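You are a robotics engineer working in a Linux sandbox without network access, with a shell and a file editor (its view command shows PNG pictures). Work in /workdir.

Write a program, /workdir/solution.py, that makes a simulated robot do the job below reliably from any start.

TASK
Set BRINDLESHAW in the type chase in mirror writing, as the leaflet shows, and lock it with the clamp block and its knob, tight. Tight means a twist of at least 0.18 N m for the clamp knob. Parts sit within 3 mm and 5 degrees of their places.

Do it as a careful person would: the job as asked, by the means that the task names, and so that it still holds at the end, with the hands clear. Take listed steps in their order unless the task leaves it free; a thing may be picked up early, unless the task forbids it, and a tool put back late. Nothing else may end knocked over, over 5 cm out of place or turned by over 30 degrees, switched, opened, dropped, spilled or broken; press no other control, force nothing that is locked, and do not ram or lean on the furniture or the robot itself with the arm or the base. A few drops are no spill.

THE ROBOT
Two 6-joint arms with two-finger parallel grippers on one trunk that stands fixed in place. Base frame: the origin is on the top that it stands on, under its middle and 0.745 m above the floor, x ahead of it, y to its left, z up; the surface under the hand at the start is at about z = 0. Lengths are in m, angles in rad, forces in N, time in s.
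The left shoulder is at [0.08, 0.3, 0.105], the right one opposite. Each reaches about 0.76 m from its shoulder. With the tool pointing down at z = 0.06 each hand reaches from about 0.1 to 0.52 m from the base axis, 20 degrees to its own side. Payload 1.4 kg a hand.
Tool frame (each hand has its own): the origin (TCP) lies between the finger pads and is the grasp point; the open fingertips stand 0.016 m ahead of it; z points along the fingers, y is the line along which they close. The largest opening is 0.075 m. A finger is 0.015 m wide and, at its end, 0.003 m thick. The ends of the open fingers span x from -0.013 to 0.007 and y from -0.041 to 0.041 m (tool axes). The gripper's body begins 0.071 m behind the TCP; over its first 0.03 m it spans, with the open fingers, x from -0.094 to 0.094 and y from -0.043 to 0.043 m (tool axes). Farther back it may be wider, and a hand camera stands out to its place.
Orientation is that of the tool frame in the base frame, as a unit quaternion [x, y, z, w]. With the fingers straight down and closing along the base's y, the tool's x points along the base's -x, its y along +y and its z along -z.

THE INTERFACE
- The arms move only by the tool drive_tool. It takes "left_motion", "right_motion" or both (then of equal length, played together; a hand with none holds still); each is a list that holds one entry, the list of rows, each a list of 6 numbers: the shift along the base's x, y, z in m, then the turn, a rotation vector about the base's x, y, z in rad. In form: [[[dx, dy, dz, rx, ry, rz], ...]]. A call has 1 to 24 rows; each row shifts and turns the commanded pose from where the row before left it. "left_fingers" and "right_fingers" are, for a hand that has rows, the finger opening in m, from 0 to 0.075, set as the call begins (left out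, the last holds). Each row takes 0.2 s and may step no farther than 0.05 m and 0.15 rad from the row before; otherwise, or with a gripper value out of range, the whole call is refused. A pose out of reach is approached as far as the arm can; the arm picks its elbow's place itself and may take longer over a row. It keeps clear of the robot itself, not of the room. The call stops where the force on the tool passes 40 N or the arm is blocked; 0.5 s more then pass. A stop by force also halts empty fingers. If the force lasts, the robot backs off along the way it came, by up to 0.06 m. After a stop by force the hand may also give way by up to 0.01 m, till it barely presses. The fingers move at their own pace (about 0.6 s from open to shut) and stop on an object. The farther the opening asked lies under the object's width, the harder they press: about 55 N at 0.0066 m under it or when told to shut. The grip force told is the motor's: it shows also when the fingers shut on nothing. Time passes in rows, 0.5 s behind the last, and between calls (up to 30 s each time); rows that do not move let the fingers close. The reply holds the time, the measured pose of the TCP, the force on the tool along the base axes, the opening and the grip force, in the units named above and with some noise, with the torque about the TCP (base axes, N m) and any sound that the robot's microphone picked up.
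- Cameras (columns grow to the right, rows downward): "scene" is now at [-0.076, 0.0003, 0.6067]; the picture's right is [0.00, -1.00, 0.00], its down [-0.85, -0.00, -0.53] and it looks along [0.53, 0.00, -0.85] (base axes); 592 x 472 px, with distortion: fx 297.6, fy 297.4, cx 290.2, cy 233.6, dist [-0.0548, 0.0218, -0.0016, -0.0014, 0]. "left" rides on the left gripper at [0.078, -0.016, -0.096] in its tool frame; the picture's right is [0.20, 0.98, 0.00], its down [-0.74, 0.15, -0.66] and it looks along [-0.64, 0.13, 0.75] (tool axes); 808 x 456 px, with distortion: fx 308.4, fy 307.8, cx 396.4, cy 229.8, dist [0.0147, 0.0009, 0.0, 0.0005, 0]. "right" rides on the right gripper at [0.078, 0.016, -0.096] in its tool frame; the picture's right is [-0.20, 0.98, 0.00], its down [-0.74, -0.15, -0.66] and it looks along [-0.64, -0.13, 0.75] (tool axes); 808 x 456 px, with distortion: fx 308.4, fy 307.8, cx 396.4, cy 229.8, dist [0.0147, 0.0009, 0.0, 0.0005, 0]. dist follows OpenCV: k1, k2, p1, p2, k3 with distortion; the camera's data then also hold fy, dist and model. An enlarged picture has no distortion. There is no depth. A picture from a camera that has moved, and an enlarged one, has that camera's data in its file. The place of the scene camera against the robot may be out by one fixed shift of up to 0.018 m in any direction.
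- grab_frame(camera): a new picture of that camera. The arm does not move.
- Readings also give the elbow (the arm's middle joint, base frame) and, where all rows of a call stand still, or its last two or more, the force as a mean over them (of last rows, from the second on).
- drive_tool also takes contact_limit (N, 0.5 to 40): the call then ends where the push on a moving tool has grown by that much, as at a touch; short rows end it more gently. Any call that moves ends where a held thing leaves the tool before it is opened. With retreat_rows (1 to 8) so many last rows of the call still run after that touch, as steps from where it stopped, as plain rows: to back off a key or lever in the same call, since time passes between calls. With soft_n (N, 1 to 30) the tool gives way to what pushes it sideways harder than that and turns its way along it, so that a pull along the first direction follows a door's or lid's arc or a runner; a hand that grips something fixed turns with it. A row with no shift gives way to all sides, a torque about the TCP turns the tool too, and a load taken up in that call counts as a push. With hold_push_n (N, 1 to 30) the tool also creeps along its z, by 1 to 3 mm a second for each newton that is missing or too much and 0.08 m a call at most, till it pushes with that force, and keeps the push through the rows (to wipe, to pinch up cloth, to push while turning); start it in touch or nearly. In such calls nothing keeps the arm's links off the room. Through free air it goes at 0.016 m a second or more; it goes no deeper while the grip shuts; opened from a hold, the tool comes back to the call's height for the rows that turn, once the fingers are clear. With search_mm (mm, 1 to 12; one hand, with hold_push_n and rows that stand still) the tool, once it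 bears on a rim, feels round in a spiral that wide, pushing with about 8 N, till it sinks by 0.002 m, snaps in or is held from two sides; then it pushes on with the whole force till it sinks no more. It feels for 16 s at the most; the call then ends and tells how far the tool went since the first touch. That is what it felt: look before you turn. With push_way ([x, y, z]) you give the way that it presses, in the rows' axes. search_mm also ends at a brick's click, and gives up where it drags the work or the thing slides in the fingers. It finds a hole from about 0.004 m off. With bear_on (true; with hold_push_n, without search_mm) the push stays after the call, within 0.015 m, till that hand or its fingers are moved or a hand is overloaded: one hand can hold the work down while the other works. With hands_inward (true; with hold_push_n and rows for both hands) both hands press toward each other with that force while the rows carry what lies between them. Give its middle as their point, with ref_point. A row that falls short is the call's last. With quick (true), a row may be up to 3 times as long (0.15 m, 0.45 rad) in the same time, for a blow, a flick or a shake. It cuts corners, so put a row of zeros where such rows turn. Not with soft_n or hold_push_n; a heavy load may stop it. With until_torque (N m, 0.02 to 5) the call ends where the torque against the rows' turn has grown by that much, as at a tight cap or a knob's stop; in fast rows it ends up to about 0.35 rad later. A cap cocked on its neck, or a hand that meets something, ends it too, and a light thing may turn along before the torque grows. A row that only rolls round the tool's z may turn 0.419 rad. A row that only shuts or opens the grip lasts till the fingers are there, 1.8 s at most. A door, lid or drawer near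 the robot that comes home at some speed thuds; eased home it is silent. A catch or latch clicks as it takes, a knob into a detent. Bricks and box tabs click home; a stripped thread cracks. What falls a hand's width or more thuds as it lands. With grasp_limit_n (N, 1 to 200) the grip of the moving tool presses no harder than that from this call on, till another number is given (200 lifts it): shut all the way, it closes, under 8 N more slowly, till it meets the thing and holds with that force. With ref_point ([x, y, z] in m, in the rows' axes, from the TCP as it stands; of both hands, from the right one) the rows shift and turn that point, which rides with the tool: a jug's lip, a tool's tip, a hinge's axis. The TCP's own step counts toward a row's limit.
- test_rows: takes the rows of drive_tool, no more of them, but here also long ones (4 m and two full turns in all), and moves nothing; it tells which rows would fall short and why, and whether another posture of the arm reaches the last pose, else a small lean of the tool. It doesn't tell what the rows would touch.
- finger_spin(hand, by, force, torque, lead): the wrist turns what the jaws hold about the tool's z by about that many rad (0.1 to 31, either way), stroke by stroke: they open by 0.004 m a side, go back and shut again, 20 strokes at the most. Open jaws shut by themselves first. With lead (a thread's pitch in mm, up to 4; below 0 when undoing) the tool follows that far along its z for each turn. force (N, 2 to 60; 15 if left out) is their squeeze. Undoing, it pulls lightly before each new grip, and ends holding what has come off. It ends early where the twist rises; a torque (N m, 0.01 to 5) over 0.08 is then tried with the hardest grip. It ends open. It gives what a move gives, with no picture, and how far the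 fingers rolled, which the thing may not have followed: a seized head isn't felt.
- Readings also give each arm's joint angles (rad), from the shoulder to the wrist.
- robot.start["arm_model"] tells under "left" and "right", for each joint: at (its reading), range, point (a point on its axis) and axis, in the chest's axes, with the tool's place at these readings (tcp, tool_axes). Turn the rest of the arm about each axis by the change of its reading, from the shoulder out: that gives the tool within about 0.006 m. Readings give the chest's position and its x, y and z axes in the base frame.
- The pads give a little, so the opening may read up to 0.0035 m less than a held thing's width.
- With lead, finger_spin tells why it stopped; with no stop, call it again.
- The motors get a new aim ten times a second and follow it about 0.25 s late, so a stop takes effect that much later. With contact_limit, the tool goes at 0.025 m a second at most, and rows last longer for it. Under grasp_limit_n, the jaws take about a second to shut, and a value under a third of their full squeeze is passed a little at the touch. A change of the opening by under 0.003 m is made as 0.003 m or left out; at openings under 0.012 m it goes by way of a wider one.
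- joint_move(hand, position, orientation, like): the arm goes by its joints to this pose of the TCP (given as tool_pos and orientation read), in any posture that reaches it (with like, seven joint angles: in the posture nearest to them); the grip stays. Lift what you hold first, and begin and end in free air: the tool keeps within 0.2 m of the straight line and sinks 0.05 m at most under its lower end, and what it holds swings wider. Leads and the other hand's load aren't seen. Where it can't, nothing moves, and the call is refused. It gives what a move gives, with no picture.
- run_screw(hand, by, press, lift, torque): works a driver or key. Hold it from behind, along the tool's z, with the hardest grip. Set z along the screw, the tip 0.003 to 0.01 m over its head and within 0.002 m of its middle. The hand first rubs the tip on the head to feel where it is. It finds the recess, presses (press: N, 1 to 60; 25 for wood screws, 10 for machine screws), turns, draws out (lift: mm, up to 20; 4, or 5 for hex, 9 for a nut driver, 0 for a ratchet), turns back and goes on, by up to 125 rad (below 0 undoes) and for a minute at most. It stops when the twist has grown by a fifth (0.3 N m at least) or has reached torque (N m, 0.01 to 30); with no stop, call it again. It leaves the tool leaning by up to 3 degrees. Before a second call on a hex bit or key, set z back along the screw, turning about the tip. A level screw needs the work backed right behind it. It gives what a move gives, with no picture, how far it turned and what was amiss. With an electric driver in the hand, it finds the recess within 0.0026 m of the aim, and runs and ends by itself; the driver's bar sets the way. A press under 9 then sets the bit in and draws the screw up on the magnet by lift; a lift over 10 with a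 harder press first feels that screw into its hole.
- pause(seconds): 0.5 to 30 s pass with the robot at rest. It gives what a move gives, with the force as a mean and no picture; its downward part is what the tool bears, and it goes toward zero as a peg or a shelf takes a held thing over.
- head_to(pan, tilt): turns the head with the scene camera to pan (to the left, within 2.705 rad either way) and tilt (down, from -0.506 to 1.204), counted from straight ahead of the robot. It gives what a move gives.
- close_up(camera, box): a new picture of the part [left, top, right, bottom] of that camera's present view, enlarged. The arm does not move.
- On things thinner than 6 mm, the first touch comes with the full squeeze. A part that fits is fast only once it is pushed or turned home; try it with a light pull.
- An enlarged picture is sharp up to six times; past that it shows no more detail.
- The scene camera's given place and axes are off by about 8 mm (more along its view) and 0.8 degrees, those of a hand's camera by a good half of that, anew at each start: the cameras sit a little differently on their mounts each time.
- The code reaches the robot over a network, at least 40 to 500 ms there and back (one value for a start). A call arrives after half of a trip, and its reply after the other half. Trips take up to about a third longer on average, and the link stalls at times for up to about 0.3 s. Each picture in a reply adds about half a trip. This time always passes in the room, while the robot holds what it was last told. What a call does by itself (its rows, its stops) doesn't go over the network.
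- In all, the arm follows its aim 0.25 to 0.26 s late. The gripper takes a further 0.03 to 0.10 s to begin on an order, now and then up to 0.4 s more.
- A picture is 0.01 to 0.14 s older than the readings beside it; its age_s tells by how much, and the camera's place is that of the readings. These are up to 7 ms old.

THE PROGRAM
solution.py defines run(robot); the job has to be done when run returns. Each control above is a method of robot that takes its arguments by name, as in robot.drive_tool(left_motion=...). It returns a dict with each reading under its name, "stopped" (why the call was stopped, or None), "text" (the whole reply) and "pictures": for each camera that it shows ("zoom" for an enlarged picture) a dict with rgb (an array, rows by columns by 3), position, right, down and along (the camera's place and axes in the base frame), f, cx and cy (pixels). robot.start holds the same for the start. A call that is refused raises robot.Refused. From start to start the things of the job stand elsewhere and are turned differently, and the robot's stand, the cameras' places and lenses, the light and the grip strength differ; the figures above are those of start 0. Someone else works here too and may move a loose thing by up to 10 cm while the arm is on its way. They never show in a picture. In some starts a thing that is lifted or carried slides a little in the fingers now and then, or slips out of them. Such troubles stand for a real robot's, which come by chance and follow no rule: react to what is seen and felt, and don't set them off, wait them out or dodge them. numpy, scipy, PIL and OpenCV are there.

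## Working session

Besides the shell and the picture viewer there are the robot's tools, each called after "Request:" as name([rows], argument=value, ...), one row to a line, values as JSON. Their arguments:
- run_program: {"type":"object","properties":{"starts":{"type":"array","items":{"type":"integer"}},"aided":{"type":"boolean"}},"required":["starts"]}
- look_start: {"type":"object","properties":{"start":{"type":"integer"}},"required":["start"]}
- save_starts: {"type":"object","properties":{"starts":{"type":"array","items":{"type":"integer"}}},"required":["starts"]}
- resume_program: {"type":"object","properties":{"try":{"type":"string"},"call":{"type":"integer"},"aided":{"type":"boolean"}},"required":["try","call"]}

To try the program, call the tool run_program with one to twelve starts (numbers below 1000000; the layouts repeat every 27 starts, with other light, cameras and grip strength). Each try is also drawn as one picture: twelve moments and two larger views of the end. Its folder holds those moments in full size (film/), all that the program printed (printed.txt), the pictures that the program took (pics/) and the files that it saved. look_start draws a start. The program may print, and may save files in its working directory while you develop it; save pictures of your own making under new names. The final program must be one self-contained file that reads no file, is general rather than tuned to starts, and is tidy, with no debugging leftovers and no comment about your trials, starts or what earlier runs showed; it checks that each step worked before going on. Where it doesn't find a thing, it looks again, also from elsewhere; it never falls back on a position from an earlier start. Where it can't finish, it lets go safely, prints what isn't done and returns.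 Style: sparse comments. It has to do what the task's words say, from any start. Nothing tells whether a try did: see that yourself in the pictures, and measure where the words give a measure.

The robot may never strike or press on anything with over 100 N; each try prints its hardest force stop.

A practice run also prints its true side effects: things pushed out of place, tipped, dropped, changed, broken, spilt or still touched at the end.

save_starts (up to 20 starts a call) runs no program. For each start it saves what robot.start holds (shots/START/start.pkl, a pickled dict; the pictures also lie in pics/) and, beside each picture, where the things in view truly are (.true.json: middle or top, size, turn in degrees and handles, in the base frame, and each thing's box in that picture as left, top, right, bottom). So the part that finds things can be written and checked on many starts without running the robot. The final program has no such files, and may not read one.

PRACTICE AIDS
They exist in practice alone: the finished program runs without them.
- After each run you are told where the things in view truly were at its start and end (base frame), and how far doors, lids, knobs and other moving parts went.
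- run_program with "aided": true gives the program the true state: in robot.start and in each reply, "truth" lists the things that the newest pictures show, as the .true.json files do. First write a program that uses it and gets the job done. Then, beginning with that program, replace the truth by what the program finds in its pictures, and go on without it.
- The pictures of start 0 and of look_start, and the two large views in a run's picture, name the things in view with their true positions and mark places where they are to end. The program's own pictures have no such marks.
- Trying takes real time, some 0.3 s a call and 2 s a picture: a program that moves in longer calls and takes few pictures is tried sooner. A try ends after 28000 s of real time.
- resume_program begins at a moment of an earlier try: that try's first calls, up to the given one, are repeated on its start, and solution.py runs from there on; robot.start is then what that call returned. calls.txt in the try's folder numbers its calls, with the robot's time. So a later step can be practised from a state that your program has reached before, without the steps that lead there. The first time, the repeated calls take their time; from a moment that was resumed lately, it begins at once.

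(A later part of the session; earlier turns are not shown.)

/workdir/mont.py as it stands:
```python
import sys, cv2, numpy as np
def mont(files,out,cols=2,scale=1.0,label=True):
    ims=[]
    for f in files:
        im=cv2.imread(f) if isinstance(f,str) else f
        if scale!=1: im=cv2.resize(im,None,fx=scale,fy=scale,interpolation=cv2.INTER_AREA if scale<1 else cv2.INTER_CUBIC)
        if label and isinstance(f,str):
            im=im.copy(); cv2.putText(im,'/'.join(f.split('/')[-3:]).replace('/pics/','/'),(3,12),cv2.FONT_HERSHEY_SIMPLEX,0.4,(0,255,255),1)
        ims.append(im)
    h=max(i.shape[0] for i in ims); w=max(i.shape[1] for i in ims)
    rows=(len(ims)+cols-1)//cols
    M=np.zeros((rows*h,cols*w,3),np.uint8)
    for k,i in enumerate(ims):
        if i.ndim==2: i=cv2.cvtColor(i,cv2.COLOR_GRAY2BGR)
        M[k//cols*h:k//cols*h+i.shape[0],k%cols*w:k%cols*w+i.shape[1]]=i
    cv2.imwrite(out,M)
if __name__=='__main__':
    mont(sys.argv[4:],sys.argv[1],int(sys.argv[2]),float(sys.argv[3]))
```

View /workdir/v/a.png

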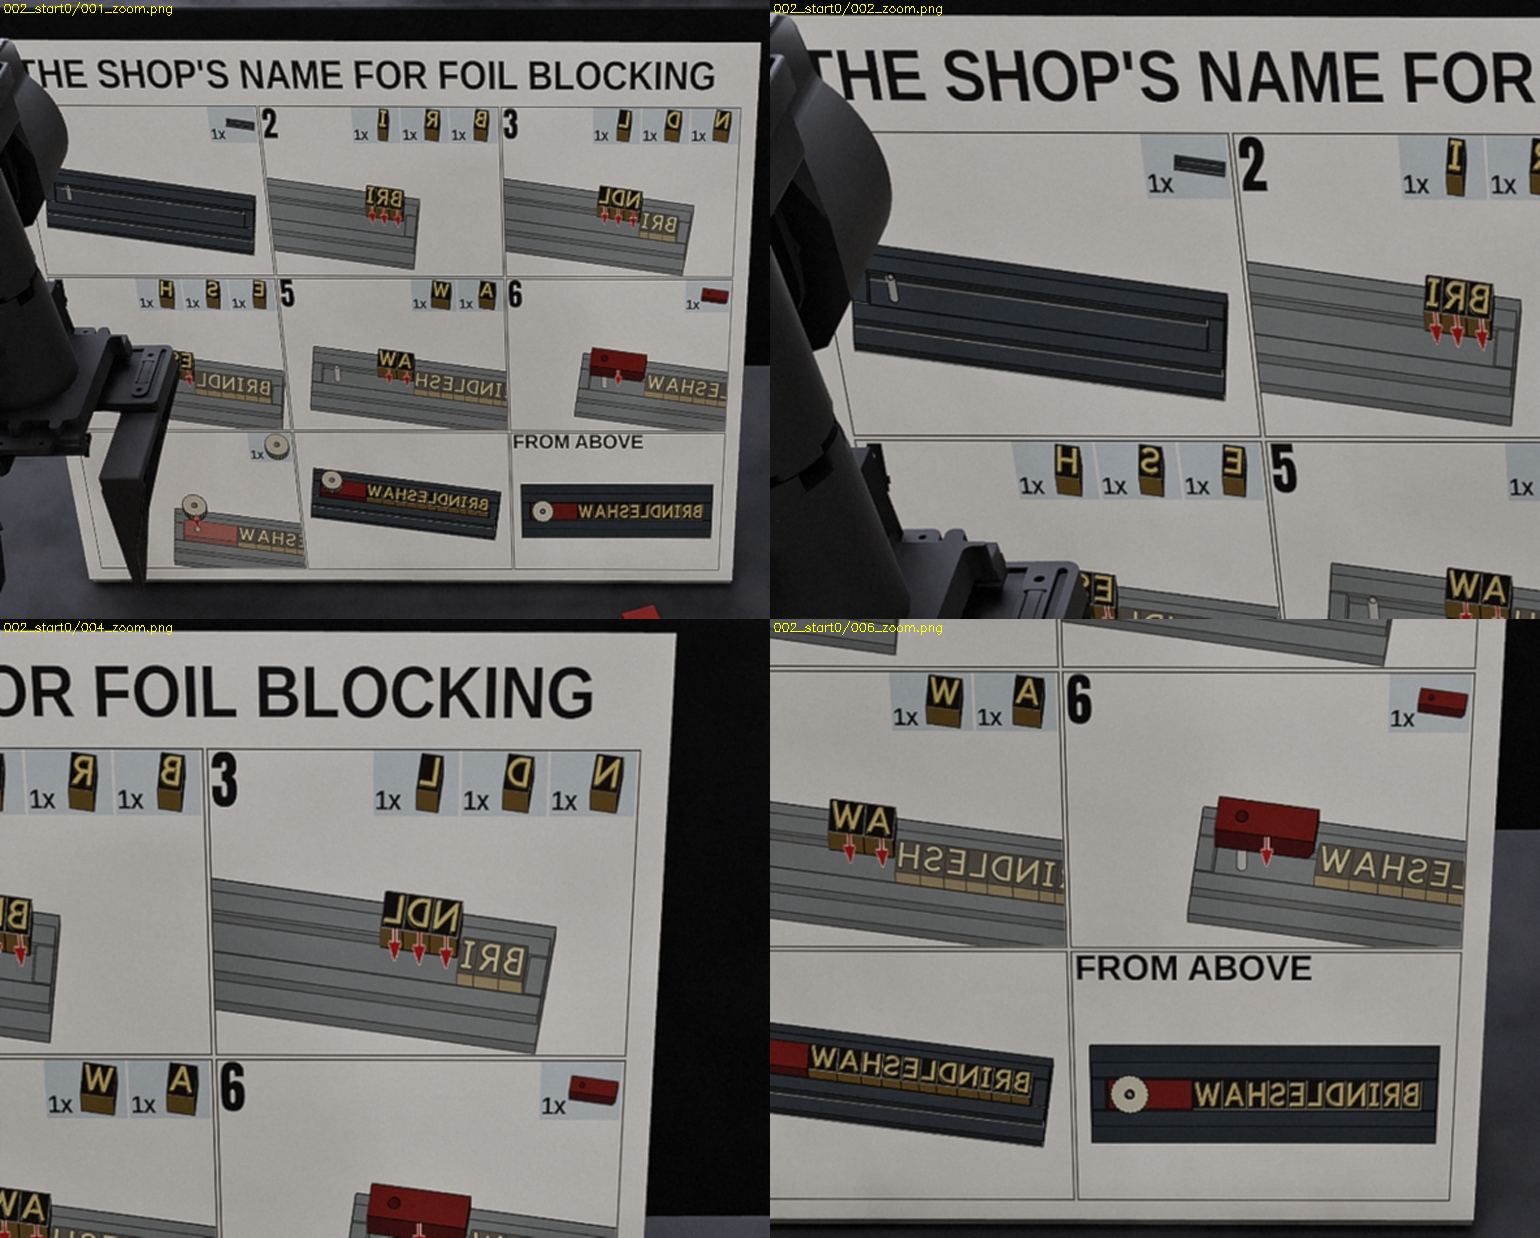

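View /workdir/v/b.png

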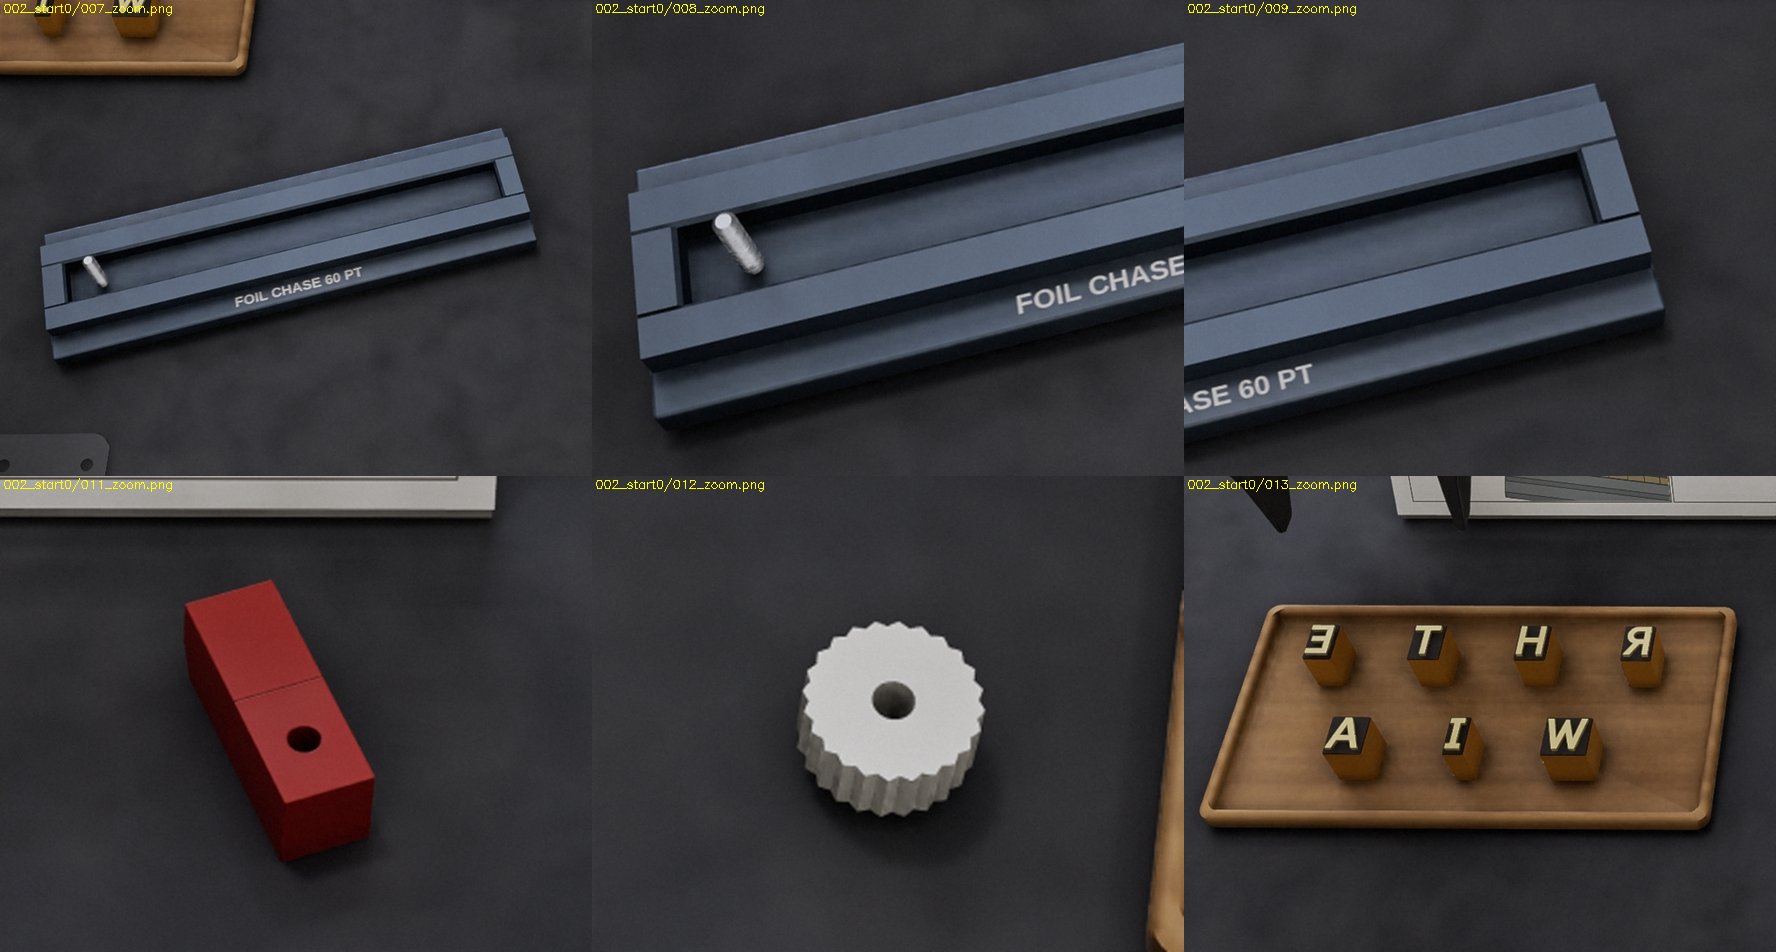

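```bash
cd /workdir; python3 mont.py v/a.png 3 1 shots/{1,2,3,4,5,6,7,8,9}/pics/000_scene.png; python3 mont.py v/b.png 3 1 shots/{11,12,13,14,15,16,17,18,19}/pics/000_scene.png
python3 - <<'EOF'
import json,glob
for s in [0,1,2,3,4,5,6,7,8,9,11,12,13,14,15,16,17,18,19]:
    T={}
    for c in ['scene','left','right']:
        for t in json.load(open(f'shots/{s}/pics/000_{c}.true.json'))['things']: T[t['name']]=t
    print(s,' | '.join(f"{n.split()[-1] if 'tray' not in n else n[0]+'tray'} {t['centre'][0]:.3f} {t['centre'][1]:.3f} {t['yaw']:.0f}" for n,t in T.items() if 'letter' not in n))
    print('    ',' '.join(f"{n.split()[1]}({t['centre'][0]:.2f},{t['centre'][1]:.2f},{t['yaw']:.0f})" for n,t in T.items() if 'letter' in n))
EOF
```

```text
0 chase 0.193 0.120 -75 | block 0.419 -0.031 20 | knob 0.241 -0.074 82 | ltray 0.363 0.270 -91
     b(0.21,-0.26,-101) r(0.39,0.20,-91) i(0.34,0.27,-91) n(0.22,-0.21,-101) d(0.27,-0.22,-101) l(0.26,-0.27,-101) e(0.39,0.34,-91) s(0.28,-0.17,-101) h(0.39,0.24,-91) a(0.34,0.32,-91) w(0.34,0.22,-91) t(0.39,0.29,-91)
1 chase 0.231 -0.091 1 | block 0.132 0.071 114 | knob 0.317 0.020 -156 | ltray 0.310 0.232 -70
     b(0.21,-0.34,-99) r(0.36,0.17,-70) i(0.28,0.22,-70) n(0.21,-0.29,-99) d(0.27,-0.29,-99) l(0.26,-0.34,-99) e(0.31,0.31,-70) s(0.28,-0.25,-99) h(0.34,0.22,-70) a(0.27,0.27,-70) w(0.30,0.18,-70) t(0.33,0.27,-70)
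2 chase 0.326 -0.223 61 | block 0.139 -0.247 60 | knob 0.326 -0.439 116 | leaflet 0.569 -0.267 -98
     b(0.15,-0.57,-51) r(0.36,-0.02,-86) i(0.30,0.05,-86) n(0.12,-0.53,-51) d(0.16,-0.49,-51) l(0.19,-0.53,-51) e(0.35,0.13,-86) s(0.13,-0.46,-51) h(0.35,0.03,-86) a(0.29,0.10,-86) w(0.30,0.00,-86) t(0.35,0.08,-86)
3 chase 0.226 -0.002 34 | block 0.413 -0.100 -58 | knob -0.005 -0.146 95 | ltray 0.382 0.299 -91
     b(0.26,-0.31,-82) r(0.41,0.22,-91) i(0.35,0.30,-91) n(0.26,-0.26,-82) d(0.31,-0.25,-82) l(0.32,-0.30,-82) e(0.41,0.37,-91) s(0.30,-0.20,-82) h(0.41,0.27,-91) a(0.36,0.35,-91) w(0.35,0.25,-91) t(0.41,0.32,-91)
4 chase 0.165 0.035 -102 | block 0.392 0.167 -85 | knob 0.141 -0.154 81 | rtray 0.368 -0.266 -103 | ltray 0.228 0.345 -80
     b(0.34,-0.28,-103) r(0.27,0.28,-80) i(0.20,0.34,-80) n(0.35,-0.24,-103) d(0.40,-0.25,-103) l(0.39,-0.30,-103) s(0.41,-0.20,-103) h(0.26,0.33,-80) w(0.21,0.29,-80) c(0.38,-0.34,-103) t(0.25,0.38,-80)
5 chase 0.169 0.123 -134 | block 0.343 0.056 -63 | knob 0.173 0.292 -5 | ltray 0.352 0.419 -92
     b(0.25,-0.18,-67) r(0.38,0.34,-92) i(0.33,0.42,-92) n(0.23,-0.14,-67) d(0.28,-0.12,-67) l(0.30,-0.16,-67) e(0.38,0.49,-92) s(0.26,-0.07,-67) h(0.38,0.39,-92) a(0.33,0.47,-92) w(0.32,0.37,-92) c(0.32,-0.21,-67)
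6 chase 0.209 -0.102 -144 | block 0.165 0.065 100 | knob 0.113 -0.427 -96 | rtray 0.326 -0.431 -85
     b(0.30,-0.46,-85) r(0.29,0.10,-101) i(0.25,0.18,-101) n(0.30,-0.41,-85) d(0.35,-0.40,-85) l(0.35,-0.45,-85) e(0.32,0.24,-101) s(0.35,-0.35,-85) h(0.30,0.15,-101) a(0.26,0.23,-101) w(0.24,0.13,-101) t(0.31,0.20,-101)
7 chase 0.243 0.211 -82 | block 0.427 0.262 -117 | knob 0.379 0.164 48 | leaflet 0.588 0.197 -89 | ltray 0.226 0.492 -74 | rtray 0.157 -0.052 -87
     b(0.13,-0.08,-87) i(0.20,0.48,-74) n(0.13,-0.03,-87) d(0.18,-0.03,-87) l(0.18,-0.08,-87) e(0.23,0.57,-74) s(0.18,0.02,-87) a(0.19,0.53,-74) c(0.19,-0.13,-87) t(0.24,0.52,-74)
8 chase 0.182 -0.065 -114 | block 0.438 -0.122 42 | knob 0.310 -0.030 25 | rtray 0.295 -0.341 -113
     b(0.26,-0.35,-113) r(0.27,0.18,-107) i(0.24,0.27,-107) n(0.28,-0.31,-113) d(0.33,-0.33,-113) l(0.31,-0.37,-113) e(0.31,0.32,-107) s(0.35,-0.28,-113) h(0.28,0.23,-107) a(0.25,0.32,-107) w(0.22,0.22,-107) t(0.30,0.28,-107)
9 chase 0.420 -0.113 -91 | block 0.323 -0.163 -168 | knob 0.410 -0.343 -68 | leaflet 0.573 -0.171 -89 | rtray 0.233 -0.508 -63
     b(0.22,-0.54,-63) r(0.18,-0.08,-113) i(0.16,0.01,-113) n(0.20,-0.50,-63) l(0.27,-0.52,-63) e(0.24,0.06,-113) h(0.20,-0.03,-113) a(0.18,0.06,-113) w(0.14,-0.03,-113) c(0.29,-0.56,-63) t(0.22,0.01,-113)
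11 chase 0.217 -0.189 96 | block 0.355 -0.231 -93 | knob 0.403 -0.417 -30 | leaflet 0.586 -0.171 -93
     b(0.13,-0.56,-85) r(0.33,0.05,-75) i(0.26,0.11,-75) n(0.12,-0.51,-85) d(0.18,-0.50,-85) l(0.18,-0.55,-85) e(0.29,0.20,-75) s(0.17,-0.45,-85) h(0.32,0.10,-75) a(0.24,0.16,-75) w(0.27,0.06,-75) t(0.30,0.15,-75)
12 chase 0.183 0.163 -99 | block 0.388 0.330 -108 | knob 0.305 0.061 63 | leaflet 0.548 0.276 -96
     b(0.13,-0.15,-90) r(0.18,0.45,-121) i(0.17,0.54,-121) n(0.13,-0.10,-90) d(0.19,-0.10,-90) l(0.19,-0.15,-90) e(0.26,0.58,-121) s(0.19,-0.05,-90) h(0.20,0.49,-121) a(0.20,0.58,-121) w(0.15,0.50,-121) c(0.18,-0.20,-90)
13 chase 0.173 0.123 -2 | block 0.296 0.230 143 | knob 0.376 0.059 51 | leaflet 0.532 0.305 -92 | ltray 0.293 0.414 -71
     b(0.16,-0.09,-111) r(0.34,0.35,-71) i(0.27,0.41,-71) n(0.18,-0.04,-111) d(0.23,-0.06,-111) l(0.21,-0.10,-111) s(0.25,-0.01,-111) h(0.33,0.40,-71) w(0.28,0.36,-71) t(0.31,0.45,-71) c(0.20,-0.15,-111)
14 chase 0.188 -0.101 163 | block 0.408 -0.263 85 | rtray 0.270 -0.429 -88
     b(0.24,-0.45,-88) r(0.23,0.03,-89) i(0.17,0.10,-89) n(0.24,-0.40,-88) d(0.30,-0.40,-88) l(0.30,-0.45,-88) e(0.23,0.18,-89) s(0.29,-0.35,-88) h(0.23,0.08,-89) a(0.17,0.15,-89) w(0.17,0.05,-89) c(0.30,-0.50,-88) t(0.23,0.13,-89)
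15 chase 0.151 0.075 -100 | block 0.402 0.206 151 | knob 0.353 0.143 -129 | rtray 0.321 -0.281 -56 | ltray 0.251 0.396 -95 | leaflet 0.576 0.062 -89
     b(0.31,-0.32,-56) r(0.27,0.32,-95) n(0.28,-0.28,-56) d(0.33,-0.25,-56) l(0.36,-0.29,-56) s(0.30,-0.20,-56) h(0.28,0.37,-95) w(0.22,0.35,-95) c(0.39,-0.33,-56) t(0.28,0.42,-95)
16 chase 0.226 -0.178 -96 | block 0.408 -0.015 142 | knob 0.449 -0.453 -21 | leaflet 0.560 -0.200 -89
     b(0.12,-0.54,-75) r(0.25,0.06,-112) i(0.23,0.15,-112) n(0.10,-0.50,-75) d(0.16,-0.48,-75) l(0.17,-0.53,-75) e(0.31,0.20,-112) s(0.14,-0.43,-75) h(0.27,0.10,-112) a(0.25,0.19,-112) w(0.21,0.10,-112) t(0.29,0.15,-112)
17 chase 0.216 -0.021 109 | block 0.288 0.149 -152 | knob 0.414 -0.050 1 | ltray 0.325 0.327 -74
     b(0.22,-0.31,-99) r(0.37,0.26,-74) i(0.30,0.32,-74) n(0.23,-0.27,-99) d(0.28,-0.27,-99) l(0.28,-0.32,-99) e(0.33,0.41,-74) s(0.29,-0.22,-99) h(0.36,0.31,-74) a(0.29,0.37,-74) w(0.31,0.27,-74) t(0.34,0.36,-74)
18 chase 0.245 -0.218 124 | knob 0.060 -0.094 -91 | rtray 0.170 0.113 79 | ltray 0.092 -0.532 94
     b(0.20,0.13,79) r(0.06,-0.46,94) i(0.12,-0.53,94) n(0.19,0.08,79) d(0.14,0.09,79) l(0.15,0.14,79) e(0.07,-0.61,94) s(0.13,0.04,79) h(0.06,-0.51,94) a(0.12,-0.58,94) w(0.12,-0.48,94) c(0.16,0.19,79)
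19 chase 0.237 -0.241 -129 | block 0.108 -0.010 132 | knob 0.412 -0.427 138 | leaflet 0.575 -0.114 -93 | ltray 0.343 0.052 -87
     b(0.18,-0.53,-115) r(0.37,-0.02,-87) i(0.32,0.05,-87) n(0.20,-0.48,-115) d(0.25,-0.51,-115) l(0.23,-0.55,-115) e(0.37,0.13,-87) h(0.37,0.03,-87) a(0.31,0.10,-87) w(0.32,0.00,-87) t(0.37,0.08,-87)
```

View /workdir/v/a.png

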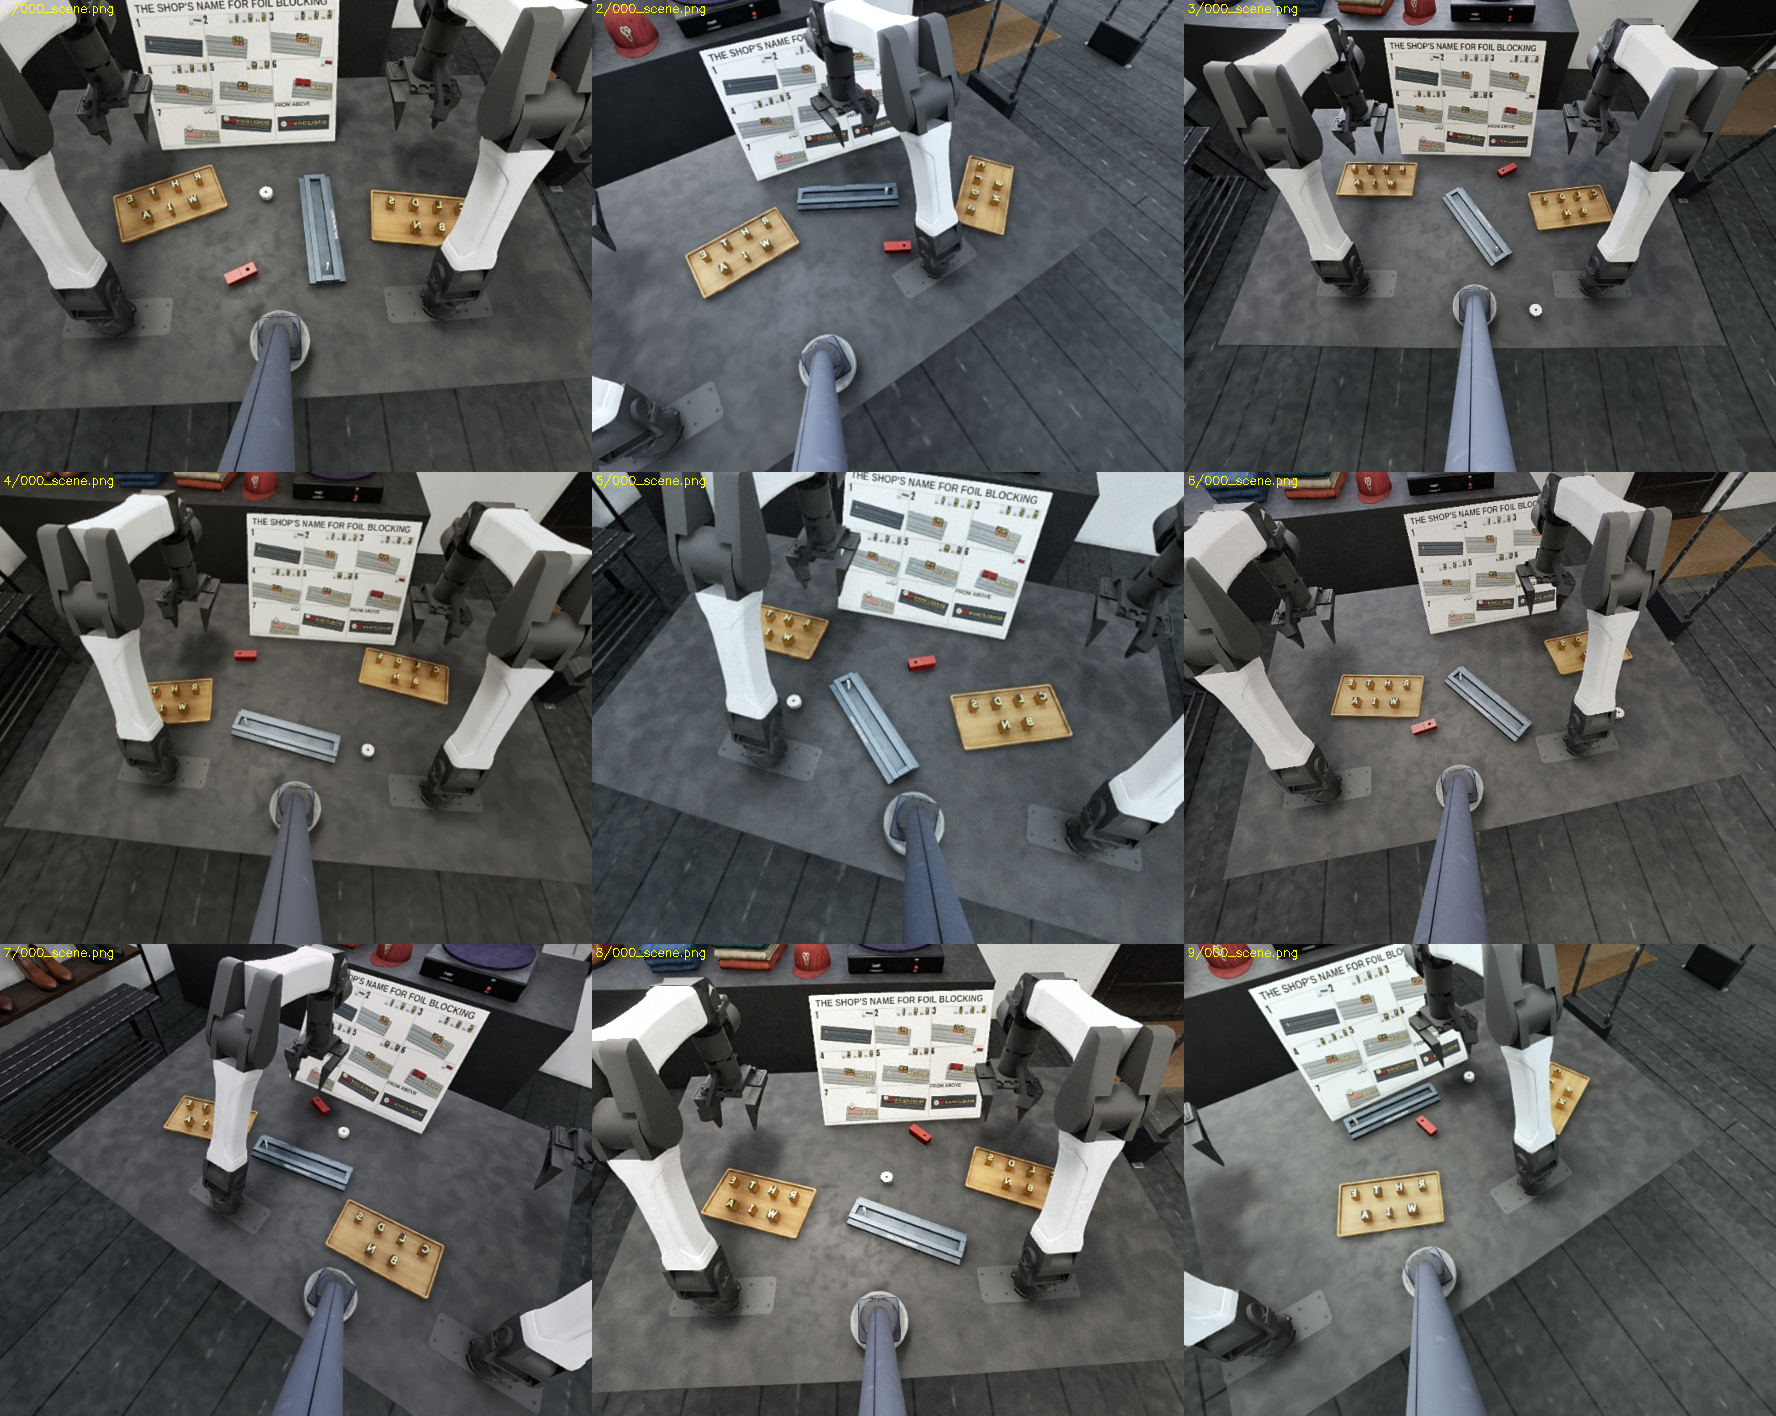

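View /workdir/v/b.png

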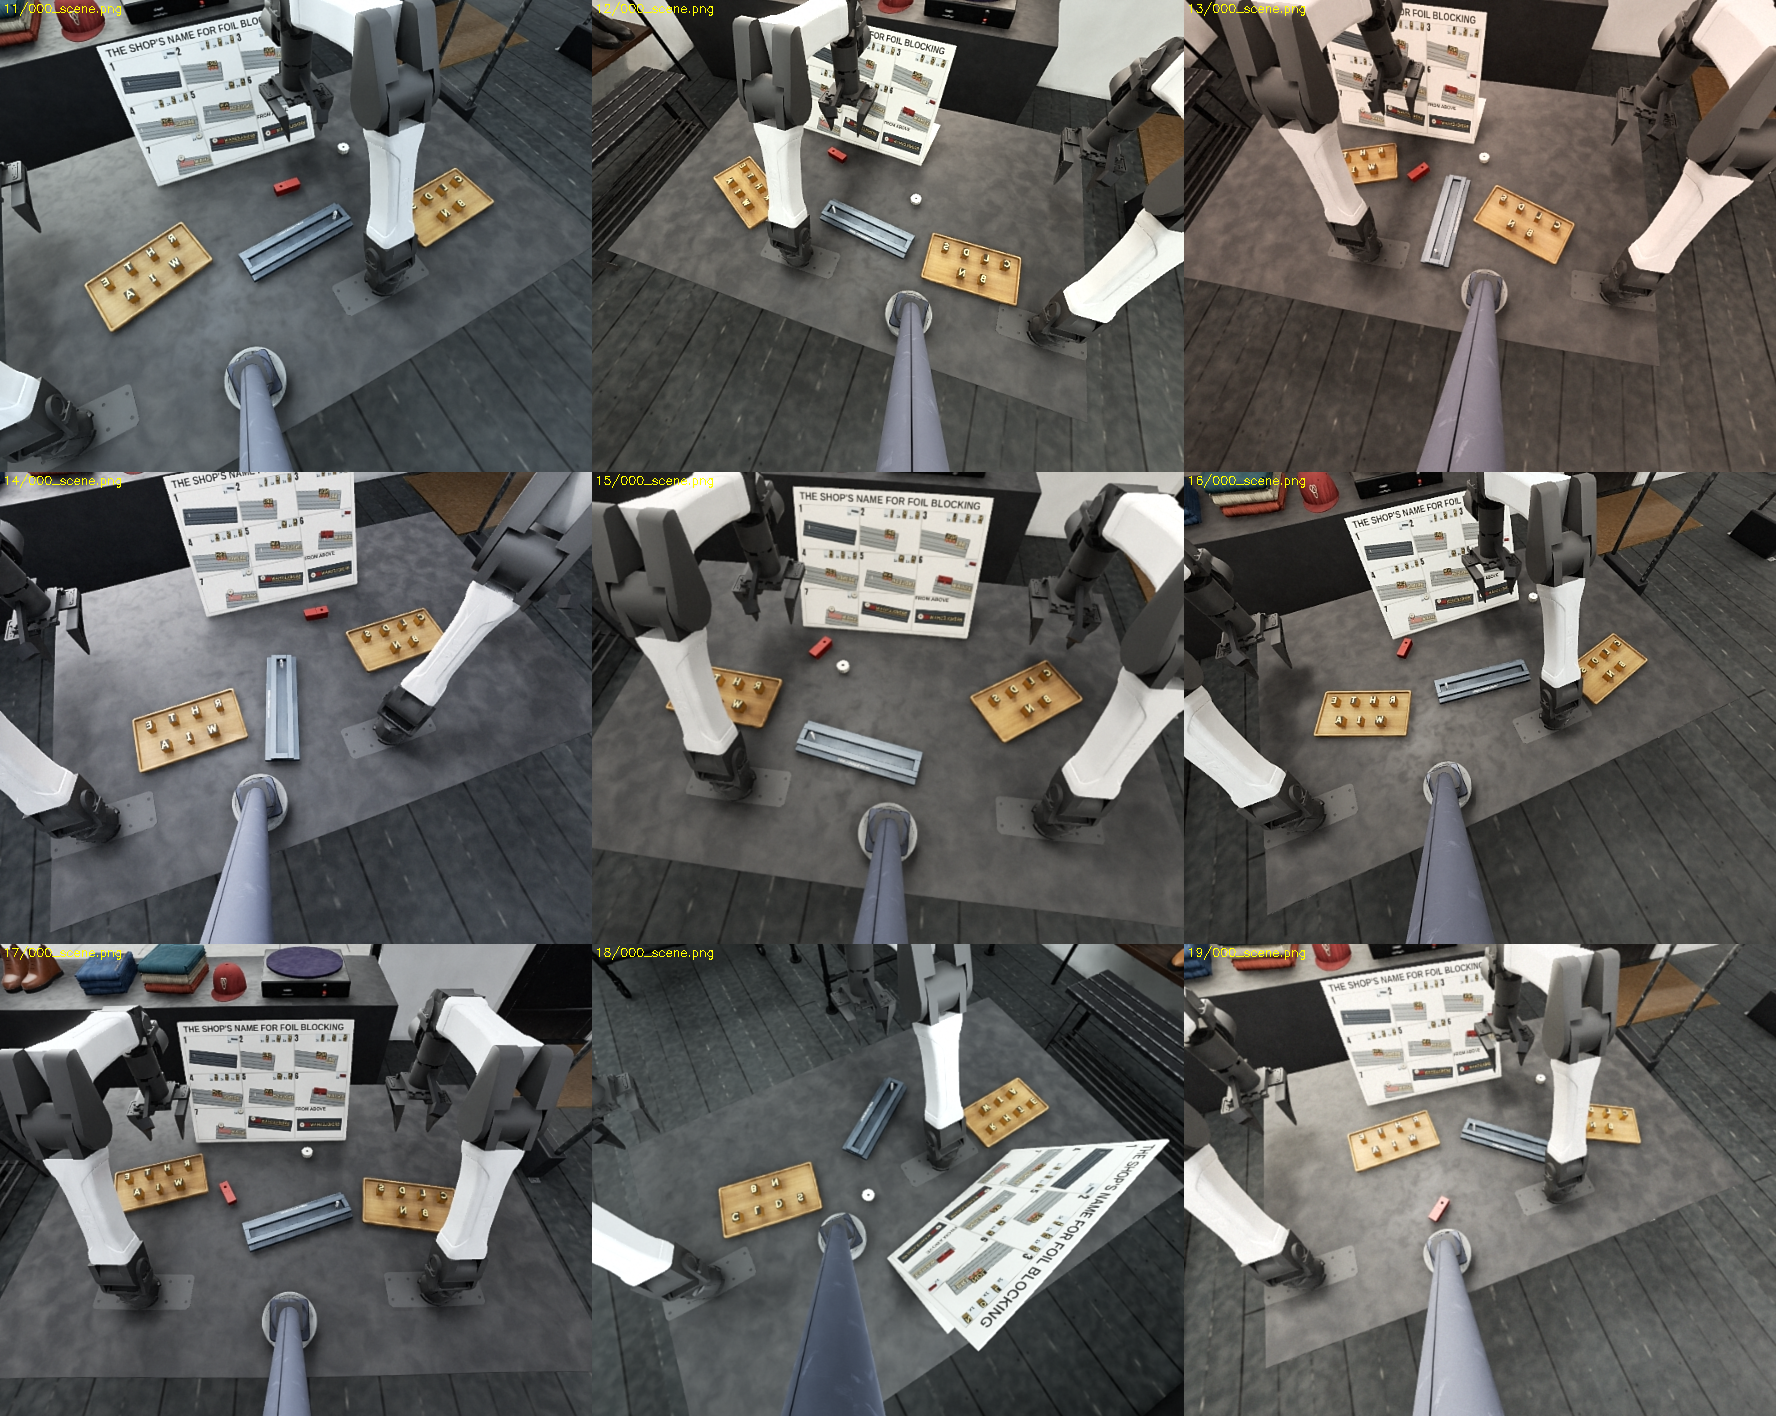

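```bash
cd /workdir; python3 - <<'EOF'
import pickle,numpy as np
np.set_printoptions(precision=4,suppress=True,linewidth=150)
for s in [0,1,2,3,4,5,6,7,8,9,11,12,13,14,15,16,17,18,19]:
    S=pickle.load(open(f'shots/{s}/start.pkl','rb'))
    p=S['pictures']
    print(s,S['left_tool_pos'],S['right_tool_pos'],S['chest position'],S['head pan, tilt'],p['scene']['position'],p['scene']['f'],p['left']['f'],p['left']['rgb'].shape,p['scene']['rgb'].shape,S['arm_model']['left']['point'][0],S['arm_model']['right']['point'][0])
print({k:v for k,v in p['left'].items() if k!='rgb'})
print(S.keys())
from scipy.spatial.transform import Rotation as R
for s in [0,1,2,3,4,5]:
    S=pickle.load(open(f'shots/{s}/start.pkl','rb'))
    for h in ['left','right']:
        p=S['pictures'][h]; Rt=R.from_quat(S[h+'_orientation']).as_matrix()
        print(s,h,Rt.T@(np.array(p['position'])-S[h+'_tool_pos']),Rt.T@p['along'],Rt.T@p['right'],p['f'],p['fy'],p['cx'],p['cy'],p['dist'])
EOF
cat > solution.py <<'EOF'
import numpy as np, time, pickle
from scipy.spatial.transform import Rotation as R
np.set_printoptions(precision=4,suppress=True,linewidth=150)
def run(robot):
    def show(tag,r):
        print(tag,'t',r['t'],np.array(r['left_tool_pos']),np.array(r['left_orientation']),r['left_force'],np.array(r['left_joint angles']),r['stopped'],list(r.get('pictures',{})),round(time.time()-t0,1))
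    t0=time.time()
    show('start',robot.start)
    r=robot.drive_tool(left_motion=[[[-0.02,-0.02,0,0,0,0]]*5]); show('m',r); print(r['text'])
    for k in range(3):
        r=robot.drive_tool(left_motion=[[[0,0,0,0,0,0]]*2]); show('zero',r)
    for ax in range(3):
      for sg in (1,-1):
        for k in range(8):
            d=[0]*6; d[ax]=sg*0.001
            r=robot.drive_tool(left_motion=[[d]]); show('ax%d %d'%(ax,sg),r)
    r=robot.pause(seconds=2); show('pause',r)
    r=robot.test_rows(left_motion=[[[0.3,0,0,0,0,0]]]); print(r)
    r=robot.head_to(pan=0.5,tilt=1.1); show('head',r)
    r=robot.grab_frame(camera='left'); show('grab',r)
    r=robot.joint_move(hand='left',position=[0.25,0.15,0.1],orientation=[0,1,0,0]); show('jm',r); print(r['text'])
    r=robot.drive_tool(left_motion=[[[0,0,0,0,0,0]]*2]); show('zero',r)
EOF
```

```text
0 [0.3985, 0.2956, 0.1145] [0.3975, -0.2952, 0.1191] [0.0, -0.0, 0.105] [0.003, 1.012] [-0.076   0.0003  0.6067] 297.6 308.4 (456, 808, 3) (472, 592, 3) [0.06, 0.3, -0.0409] [0.06, -0.3, -0.0409]
1 [0.396, 0.2952, 0.1206] [0.3968, -0.2959, 0.1266] [0.0, 0.0001, 0.105] [-0.051, 1.084] [-0.0825 -0.0039  0.601 ] 324.7 308.4 (456, 808, 3) (472, 592, 3) [0.06, 0.3, -0.0409] [0.06, -0.3, -0.0409]
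2 [0.3984, 0.2948, 0.1132] [0.3956, -0.2955, 0.1201] [0.0001, 0.0, 0.1049] [-0.557, 1.056] [-0.092  -0.0424  0.6033] 293.7 308.4 (456, 808, 3) (472, 592, 3) [0.06, 0.3, -0.0409] [0.06, -0.3, -0.0409]
3 [0.3983, 0.2949, 0.114] [0.3975, -0.2955, 0.1195] [0.0001, -0.0001, 0.1049] [0.0, 1.131] [-0.0869  0.      0.5975] 241.7 308.4 (456, 808, 3) (472, 592, 3) [0.06, 0.3, -0.0409] [0.06, -0.3, -0.0409]
4 [0.3966, 0.2955, 0.1129] [0.3962, -0.2954, 0.1197] [0.0, 0.0002, 0.1049] [0.077, 1.066] [-0.081   0.0061  0.6024] 276.6 308.4 (456, 808, 3) (472, 592, 3) [0.06, 0.3, -0.0409] [0.06, -0.3, -0.0409]
5 [0.397, 0.2949, 0.1285] [0.3991, -0.2962, 0.1256] [0.0002, 0.0, 0.105] [0.274, 1.093] [-0.0862  0.0207  0.6003] 317.8 308.4 (456, 808, 3) (472, 592, 3) [0.06, 0.3, -0.0409] [0.06, -0.3, -0.0409]
6 [0.3981, 0.2955, 0.1169] [0.3982, -0.2956, 0.119] [0.0002, 0.0001, 0.1048] [-0.188, 1.105] [-0.0858 -0.0142  0.5994] 256.8 308.4 (456, 808, 3) (472, 592, 3) [0.06, 0.3, -0.0409] [0.06, -0.3, -0.0409]
7 [0.3967, 0.2951, 0.1123] [0.3969, -0.2958, 0.1189] [0.0002, -0.0, 0.1049] [0.583, 1.054] [-0.093   0.0441  0.6033] 287.4 308.4 (456, 808, 3) (472, 592, 3) [0.06, 0.3, -0.0409] [0.06, -0.3, -0.0409]
8 [0.398, 0.2953, 0.1223] [0.3978, -0.2956, 0.119] [-0.0, 0.0001, 0.1048] [-0.049, 1.018] [-0.0766 -0.0041  0.6064] 304.0 308.4 (456, 808, 3) (472, 592, 3) [0.06, 0.3, -0.0409] [0.06, -0.3, -0.0409]
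9 [0.3965, 0.2951, 0.1134] [0.3956, -0.296, 0.1203] [0.0001, 0.0, 0.105] [-0.565, 1.126] [-0.0979 -0.0394  0.5978] 284.0 308.4 (456, 808, 3) (472, 592, 3) [0.06, 0.3, -0.0409] [0.06, -0.3, -0.0409]
11 [0.3975, 0.2954, 0.1241] [0.3977, -0.2958, 0.1263] [0.0001, -0.0001, 0.1051] [-0.457, 1.045] [-0.0873 -0.0358  0.604 ] 314.0 308.4 (456, 808, 3) (472, 592, 3) [0.06, 0.3, -0.0409] [0.06, -0.3, -0.0409]
12 [0.398, 0.2956, 0.1148] [0.3959, -0.2956, 0.1189] [-0.0002, 0.0001, 0.105] [0.311, 1.145] [-0.0917  0.0219  0.5964] 248.6 308.4 (456, 808, 3) (472, 592, 3) [0.06, 0.3, -0.0409] [0.06, -0.3, -0.0409]
13 [0.399, 0.295, 0.1196] [0.3967, -0.2954, 0.1193] [0.0001, -0.0, 0.1049] [0.182, 1.201] [-0.0949  0.012   0.5926] 253.4 308.4 (456, 808, 3) (472, 592, 3) [0.06, 0.3, -0.0409] [0.06, -0.3, -0.0409]
14 [0.3966, 0.2952, 0.1129] [0.2021, -0.6247, 0.1164] [-0.0001, -0.0001, 0.1051] [-0.314, 1.112] [-0.0889 -0.0231  0.5988] 298.3 308.4 (456, 808, 3) (472, 592, 3) [0.06, 0.3, -0.0409] [0.06, -0.3, -0.0409]
15 [0.396, 0.2955, 0.1141] [0.395, -0.296, 0.1211] [-0.0001, -0.0001, 0.1049] [0.127, 1.063] [-0.0811  0.0101  0.6026] 310.2 308.4 (456, 808, 3) (472, 592, 3) [0.06, 0.3, -0.0409] [0.06, -0.3, -0.0409]
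16 [0.3971, 0.2957, 0.1039] [0.3987, -0.2956, 0.1188] [0.0001, 0.0001, 0.1049] [-0.389, 1.121] [-0.0914 -0.0281  0.5982] 254.5 308.4 (456, 808, 3) (472, 592, 3) [0.06, 0.3, -0.0409] [0.06, -0.3, -0.0409]
17 [0.3978, 0.2951, 0.1072] [0.3979, -0.2948, 0.1292] [0.0001, 0.0001, 0.1049] [-0.016, 0.991] [-0.0743 -0.0013  0.6085] 284.8 308.4 (456, 808, 3) (472, 592, 3) [0.06, 0.3, -0.0409] [0.06, -0.3, -0.0409]
18 [0.397, 0.2949, 0.1138] [0.3973, -0.2954, 0.1201] [0.0, -0.0001, 0.105] [-0.51, 1.192] [-0.1015 -0.0326  0.5931] 260.4 308.4 (456, 808, 3) (472, 592, 3) [0.06, 0.3, -0.0409] [0.06, -0.3, -0.0409]
19 [0.3978, 0.2953, 0.112] [0.3971, -0.2959, 0.1189] [-0.0001, 0.0001, 0.105] [-0.333, 1.131] [-0.091  -0.0238  0.5974] 257.6 308.4 (456, 808, 3) (472, 592, 3) [0.06, 0.3, -0.0409] [0.06, -0.3, -0.0409]
{'position': array([0.321 , 0.2802, 0.2094]), 'right': array([-0.2063,  0.9784, -0.004 ]), 'down': array([0.7466, 0.16  , 0.6457]), 'along': array([ 0.6325,  0.1302, -0.7635]), 'f': 308.4, 'cx': 396.4, 'cy': 229.8, 'fy': 307.8, 'dist': array([0.0147, 0.0009, 0.    , 0.0005, 0.    ]), 'model': 'radial', 'age_s': 0.029}
dict_keys(['stopped', 'text', 't', 'left_tool_pos', 'left_orientation', 'left_force', 'left_ft_torque', 'left_gripper_width', 'left_grip_force', 'left_joint angles', 'left_elbow', 'right_tool_pos', 'right_orientation', 'right_force', 'right_ft_torque', 'right_gripper_width', 'right_grip_force', 'right_joint angles', 'right_elbow', 'chest position', 'chest axes', 'head pan, tilt', 'pictures', 'arm_model'])
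0 left [ 0.0778 -0.0156 -0.0965] [-0.6424  0.1338  0.7547] [0.2052 0.9787 0.0012] 308.4 307.8 396.4 229.8 [0.0147 0.0009 0.     0.0005 0.    ]
0 right [ 0.078   0.0168 -0.096 ] [-0.6427 -0.1321  0.7547] [-0.2011  0.9796  0.0003] 308.4 307.8 396.4 229.8 [0.0147 0.0009 0.     0.0005 0.    ]
1 left [ 0.079  -0.0161 -0.0962] [-0.6431  0.1331  0.754 ] [ 0.2018  0.9795 -0.0007] 308.4 307.8 396.4 229.8 [0.0147 0.0009 0.     0.0005 0.    ]
1 right [ 0.0785  0.0165 -0.0962] [-0.643  -0.134   0.7541] [-0.2039  0.979   0.0003] 308.4 307.8 396.4 229.8 [0.0147 0.0009 0.     0.0005 0.    ]
2 left [ 0.0791 -0.016  -0.0961] [-0.6438  0.134   0.7533] [ 0.2028  0.9792 -0.0008] 308.4 307.8 396.4 229.8 [0.0147 0.0009 0.     0.0005 0.    ]
2 right [ 0.0784  0.0157 -0.0962] [-0.6425 -0.132   0.7549] [-0.2016  0.9794 -0.0004] 308.4 307.8 396.4 229.8 [0.0147 0.0009 0.     0.0005 0.    ]
3 left [ 0.0775 -0.0166 -0.0963] [-0.6423  0.1312  0.7552] [0.2012 0.9796 0.001 ] 308.4 307.8 396.4 229.8 [0.0147 0.0009 0.     0.0005 0.    ]
3 right [ 0.0792  0.0164 -0.0952] [-0.6415 -0.1354  0.7552] [-0.2043  0.9789  0.002 ] 308.4 307.8 396.4 229.8 [0.0147 0.0009 0.     0.0005 0.    ]
4 left [ 0.0786 -0.016  -0.0964] [-0.644   0.1333  0.7533] [ 0.2023  0.9793 -0.0004] 308.4 307.8 396.4 229.8 [0.0147 0.0009 0.     0.0005 0.    ]
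4 right [ 0.0787  0.0163 -0.0962] [-0.6437 -0.1341  0.7535] [-0.2029  0.9791  0.001 ] 308.4 307.8 396.4 229.8 [0.0147 0.0009 0.     0.0005 0.    ]
5 left [ 0.0777 -0.0155 -0.0961] [-0.6446  0.1332  0.7528] [ 0.2023  0.9793 -0.0001] 308.4 307.8 396.4 229.8 [0.0147 0.0009 0.     0.0005 0.    ]
5 right [ 0.078   0.0163 -0.0964] [-0.6442 -0.1326  0.7533] [-0.2032  0.9792 -0.0015] 308.4 307.8 396.4 229.8 [0.0147 0.0009 0.     0.0005 0.    ]
```

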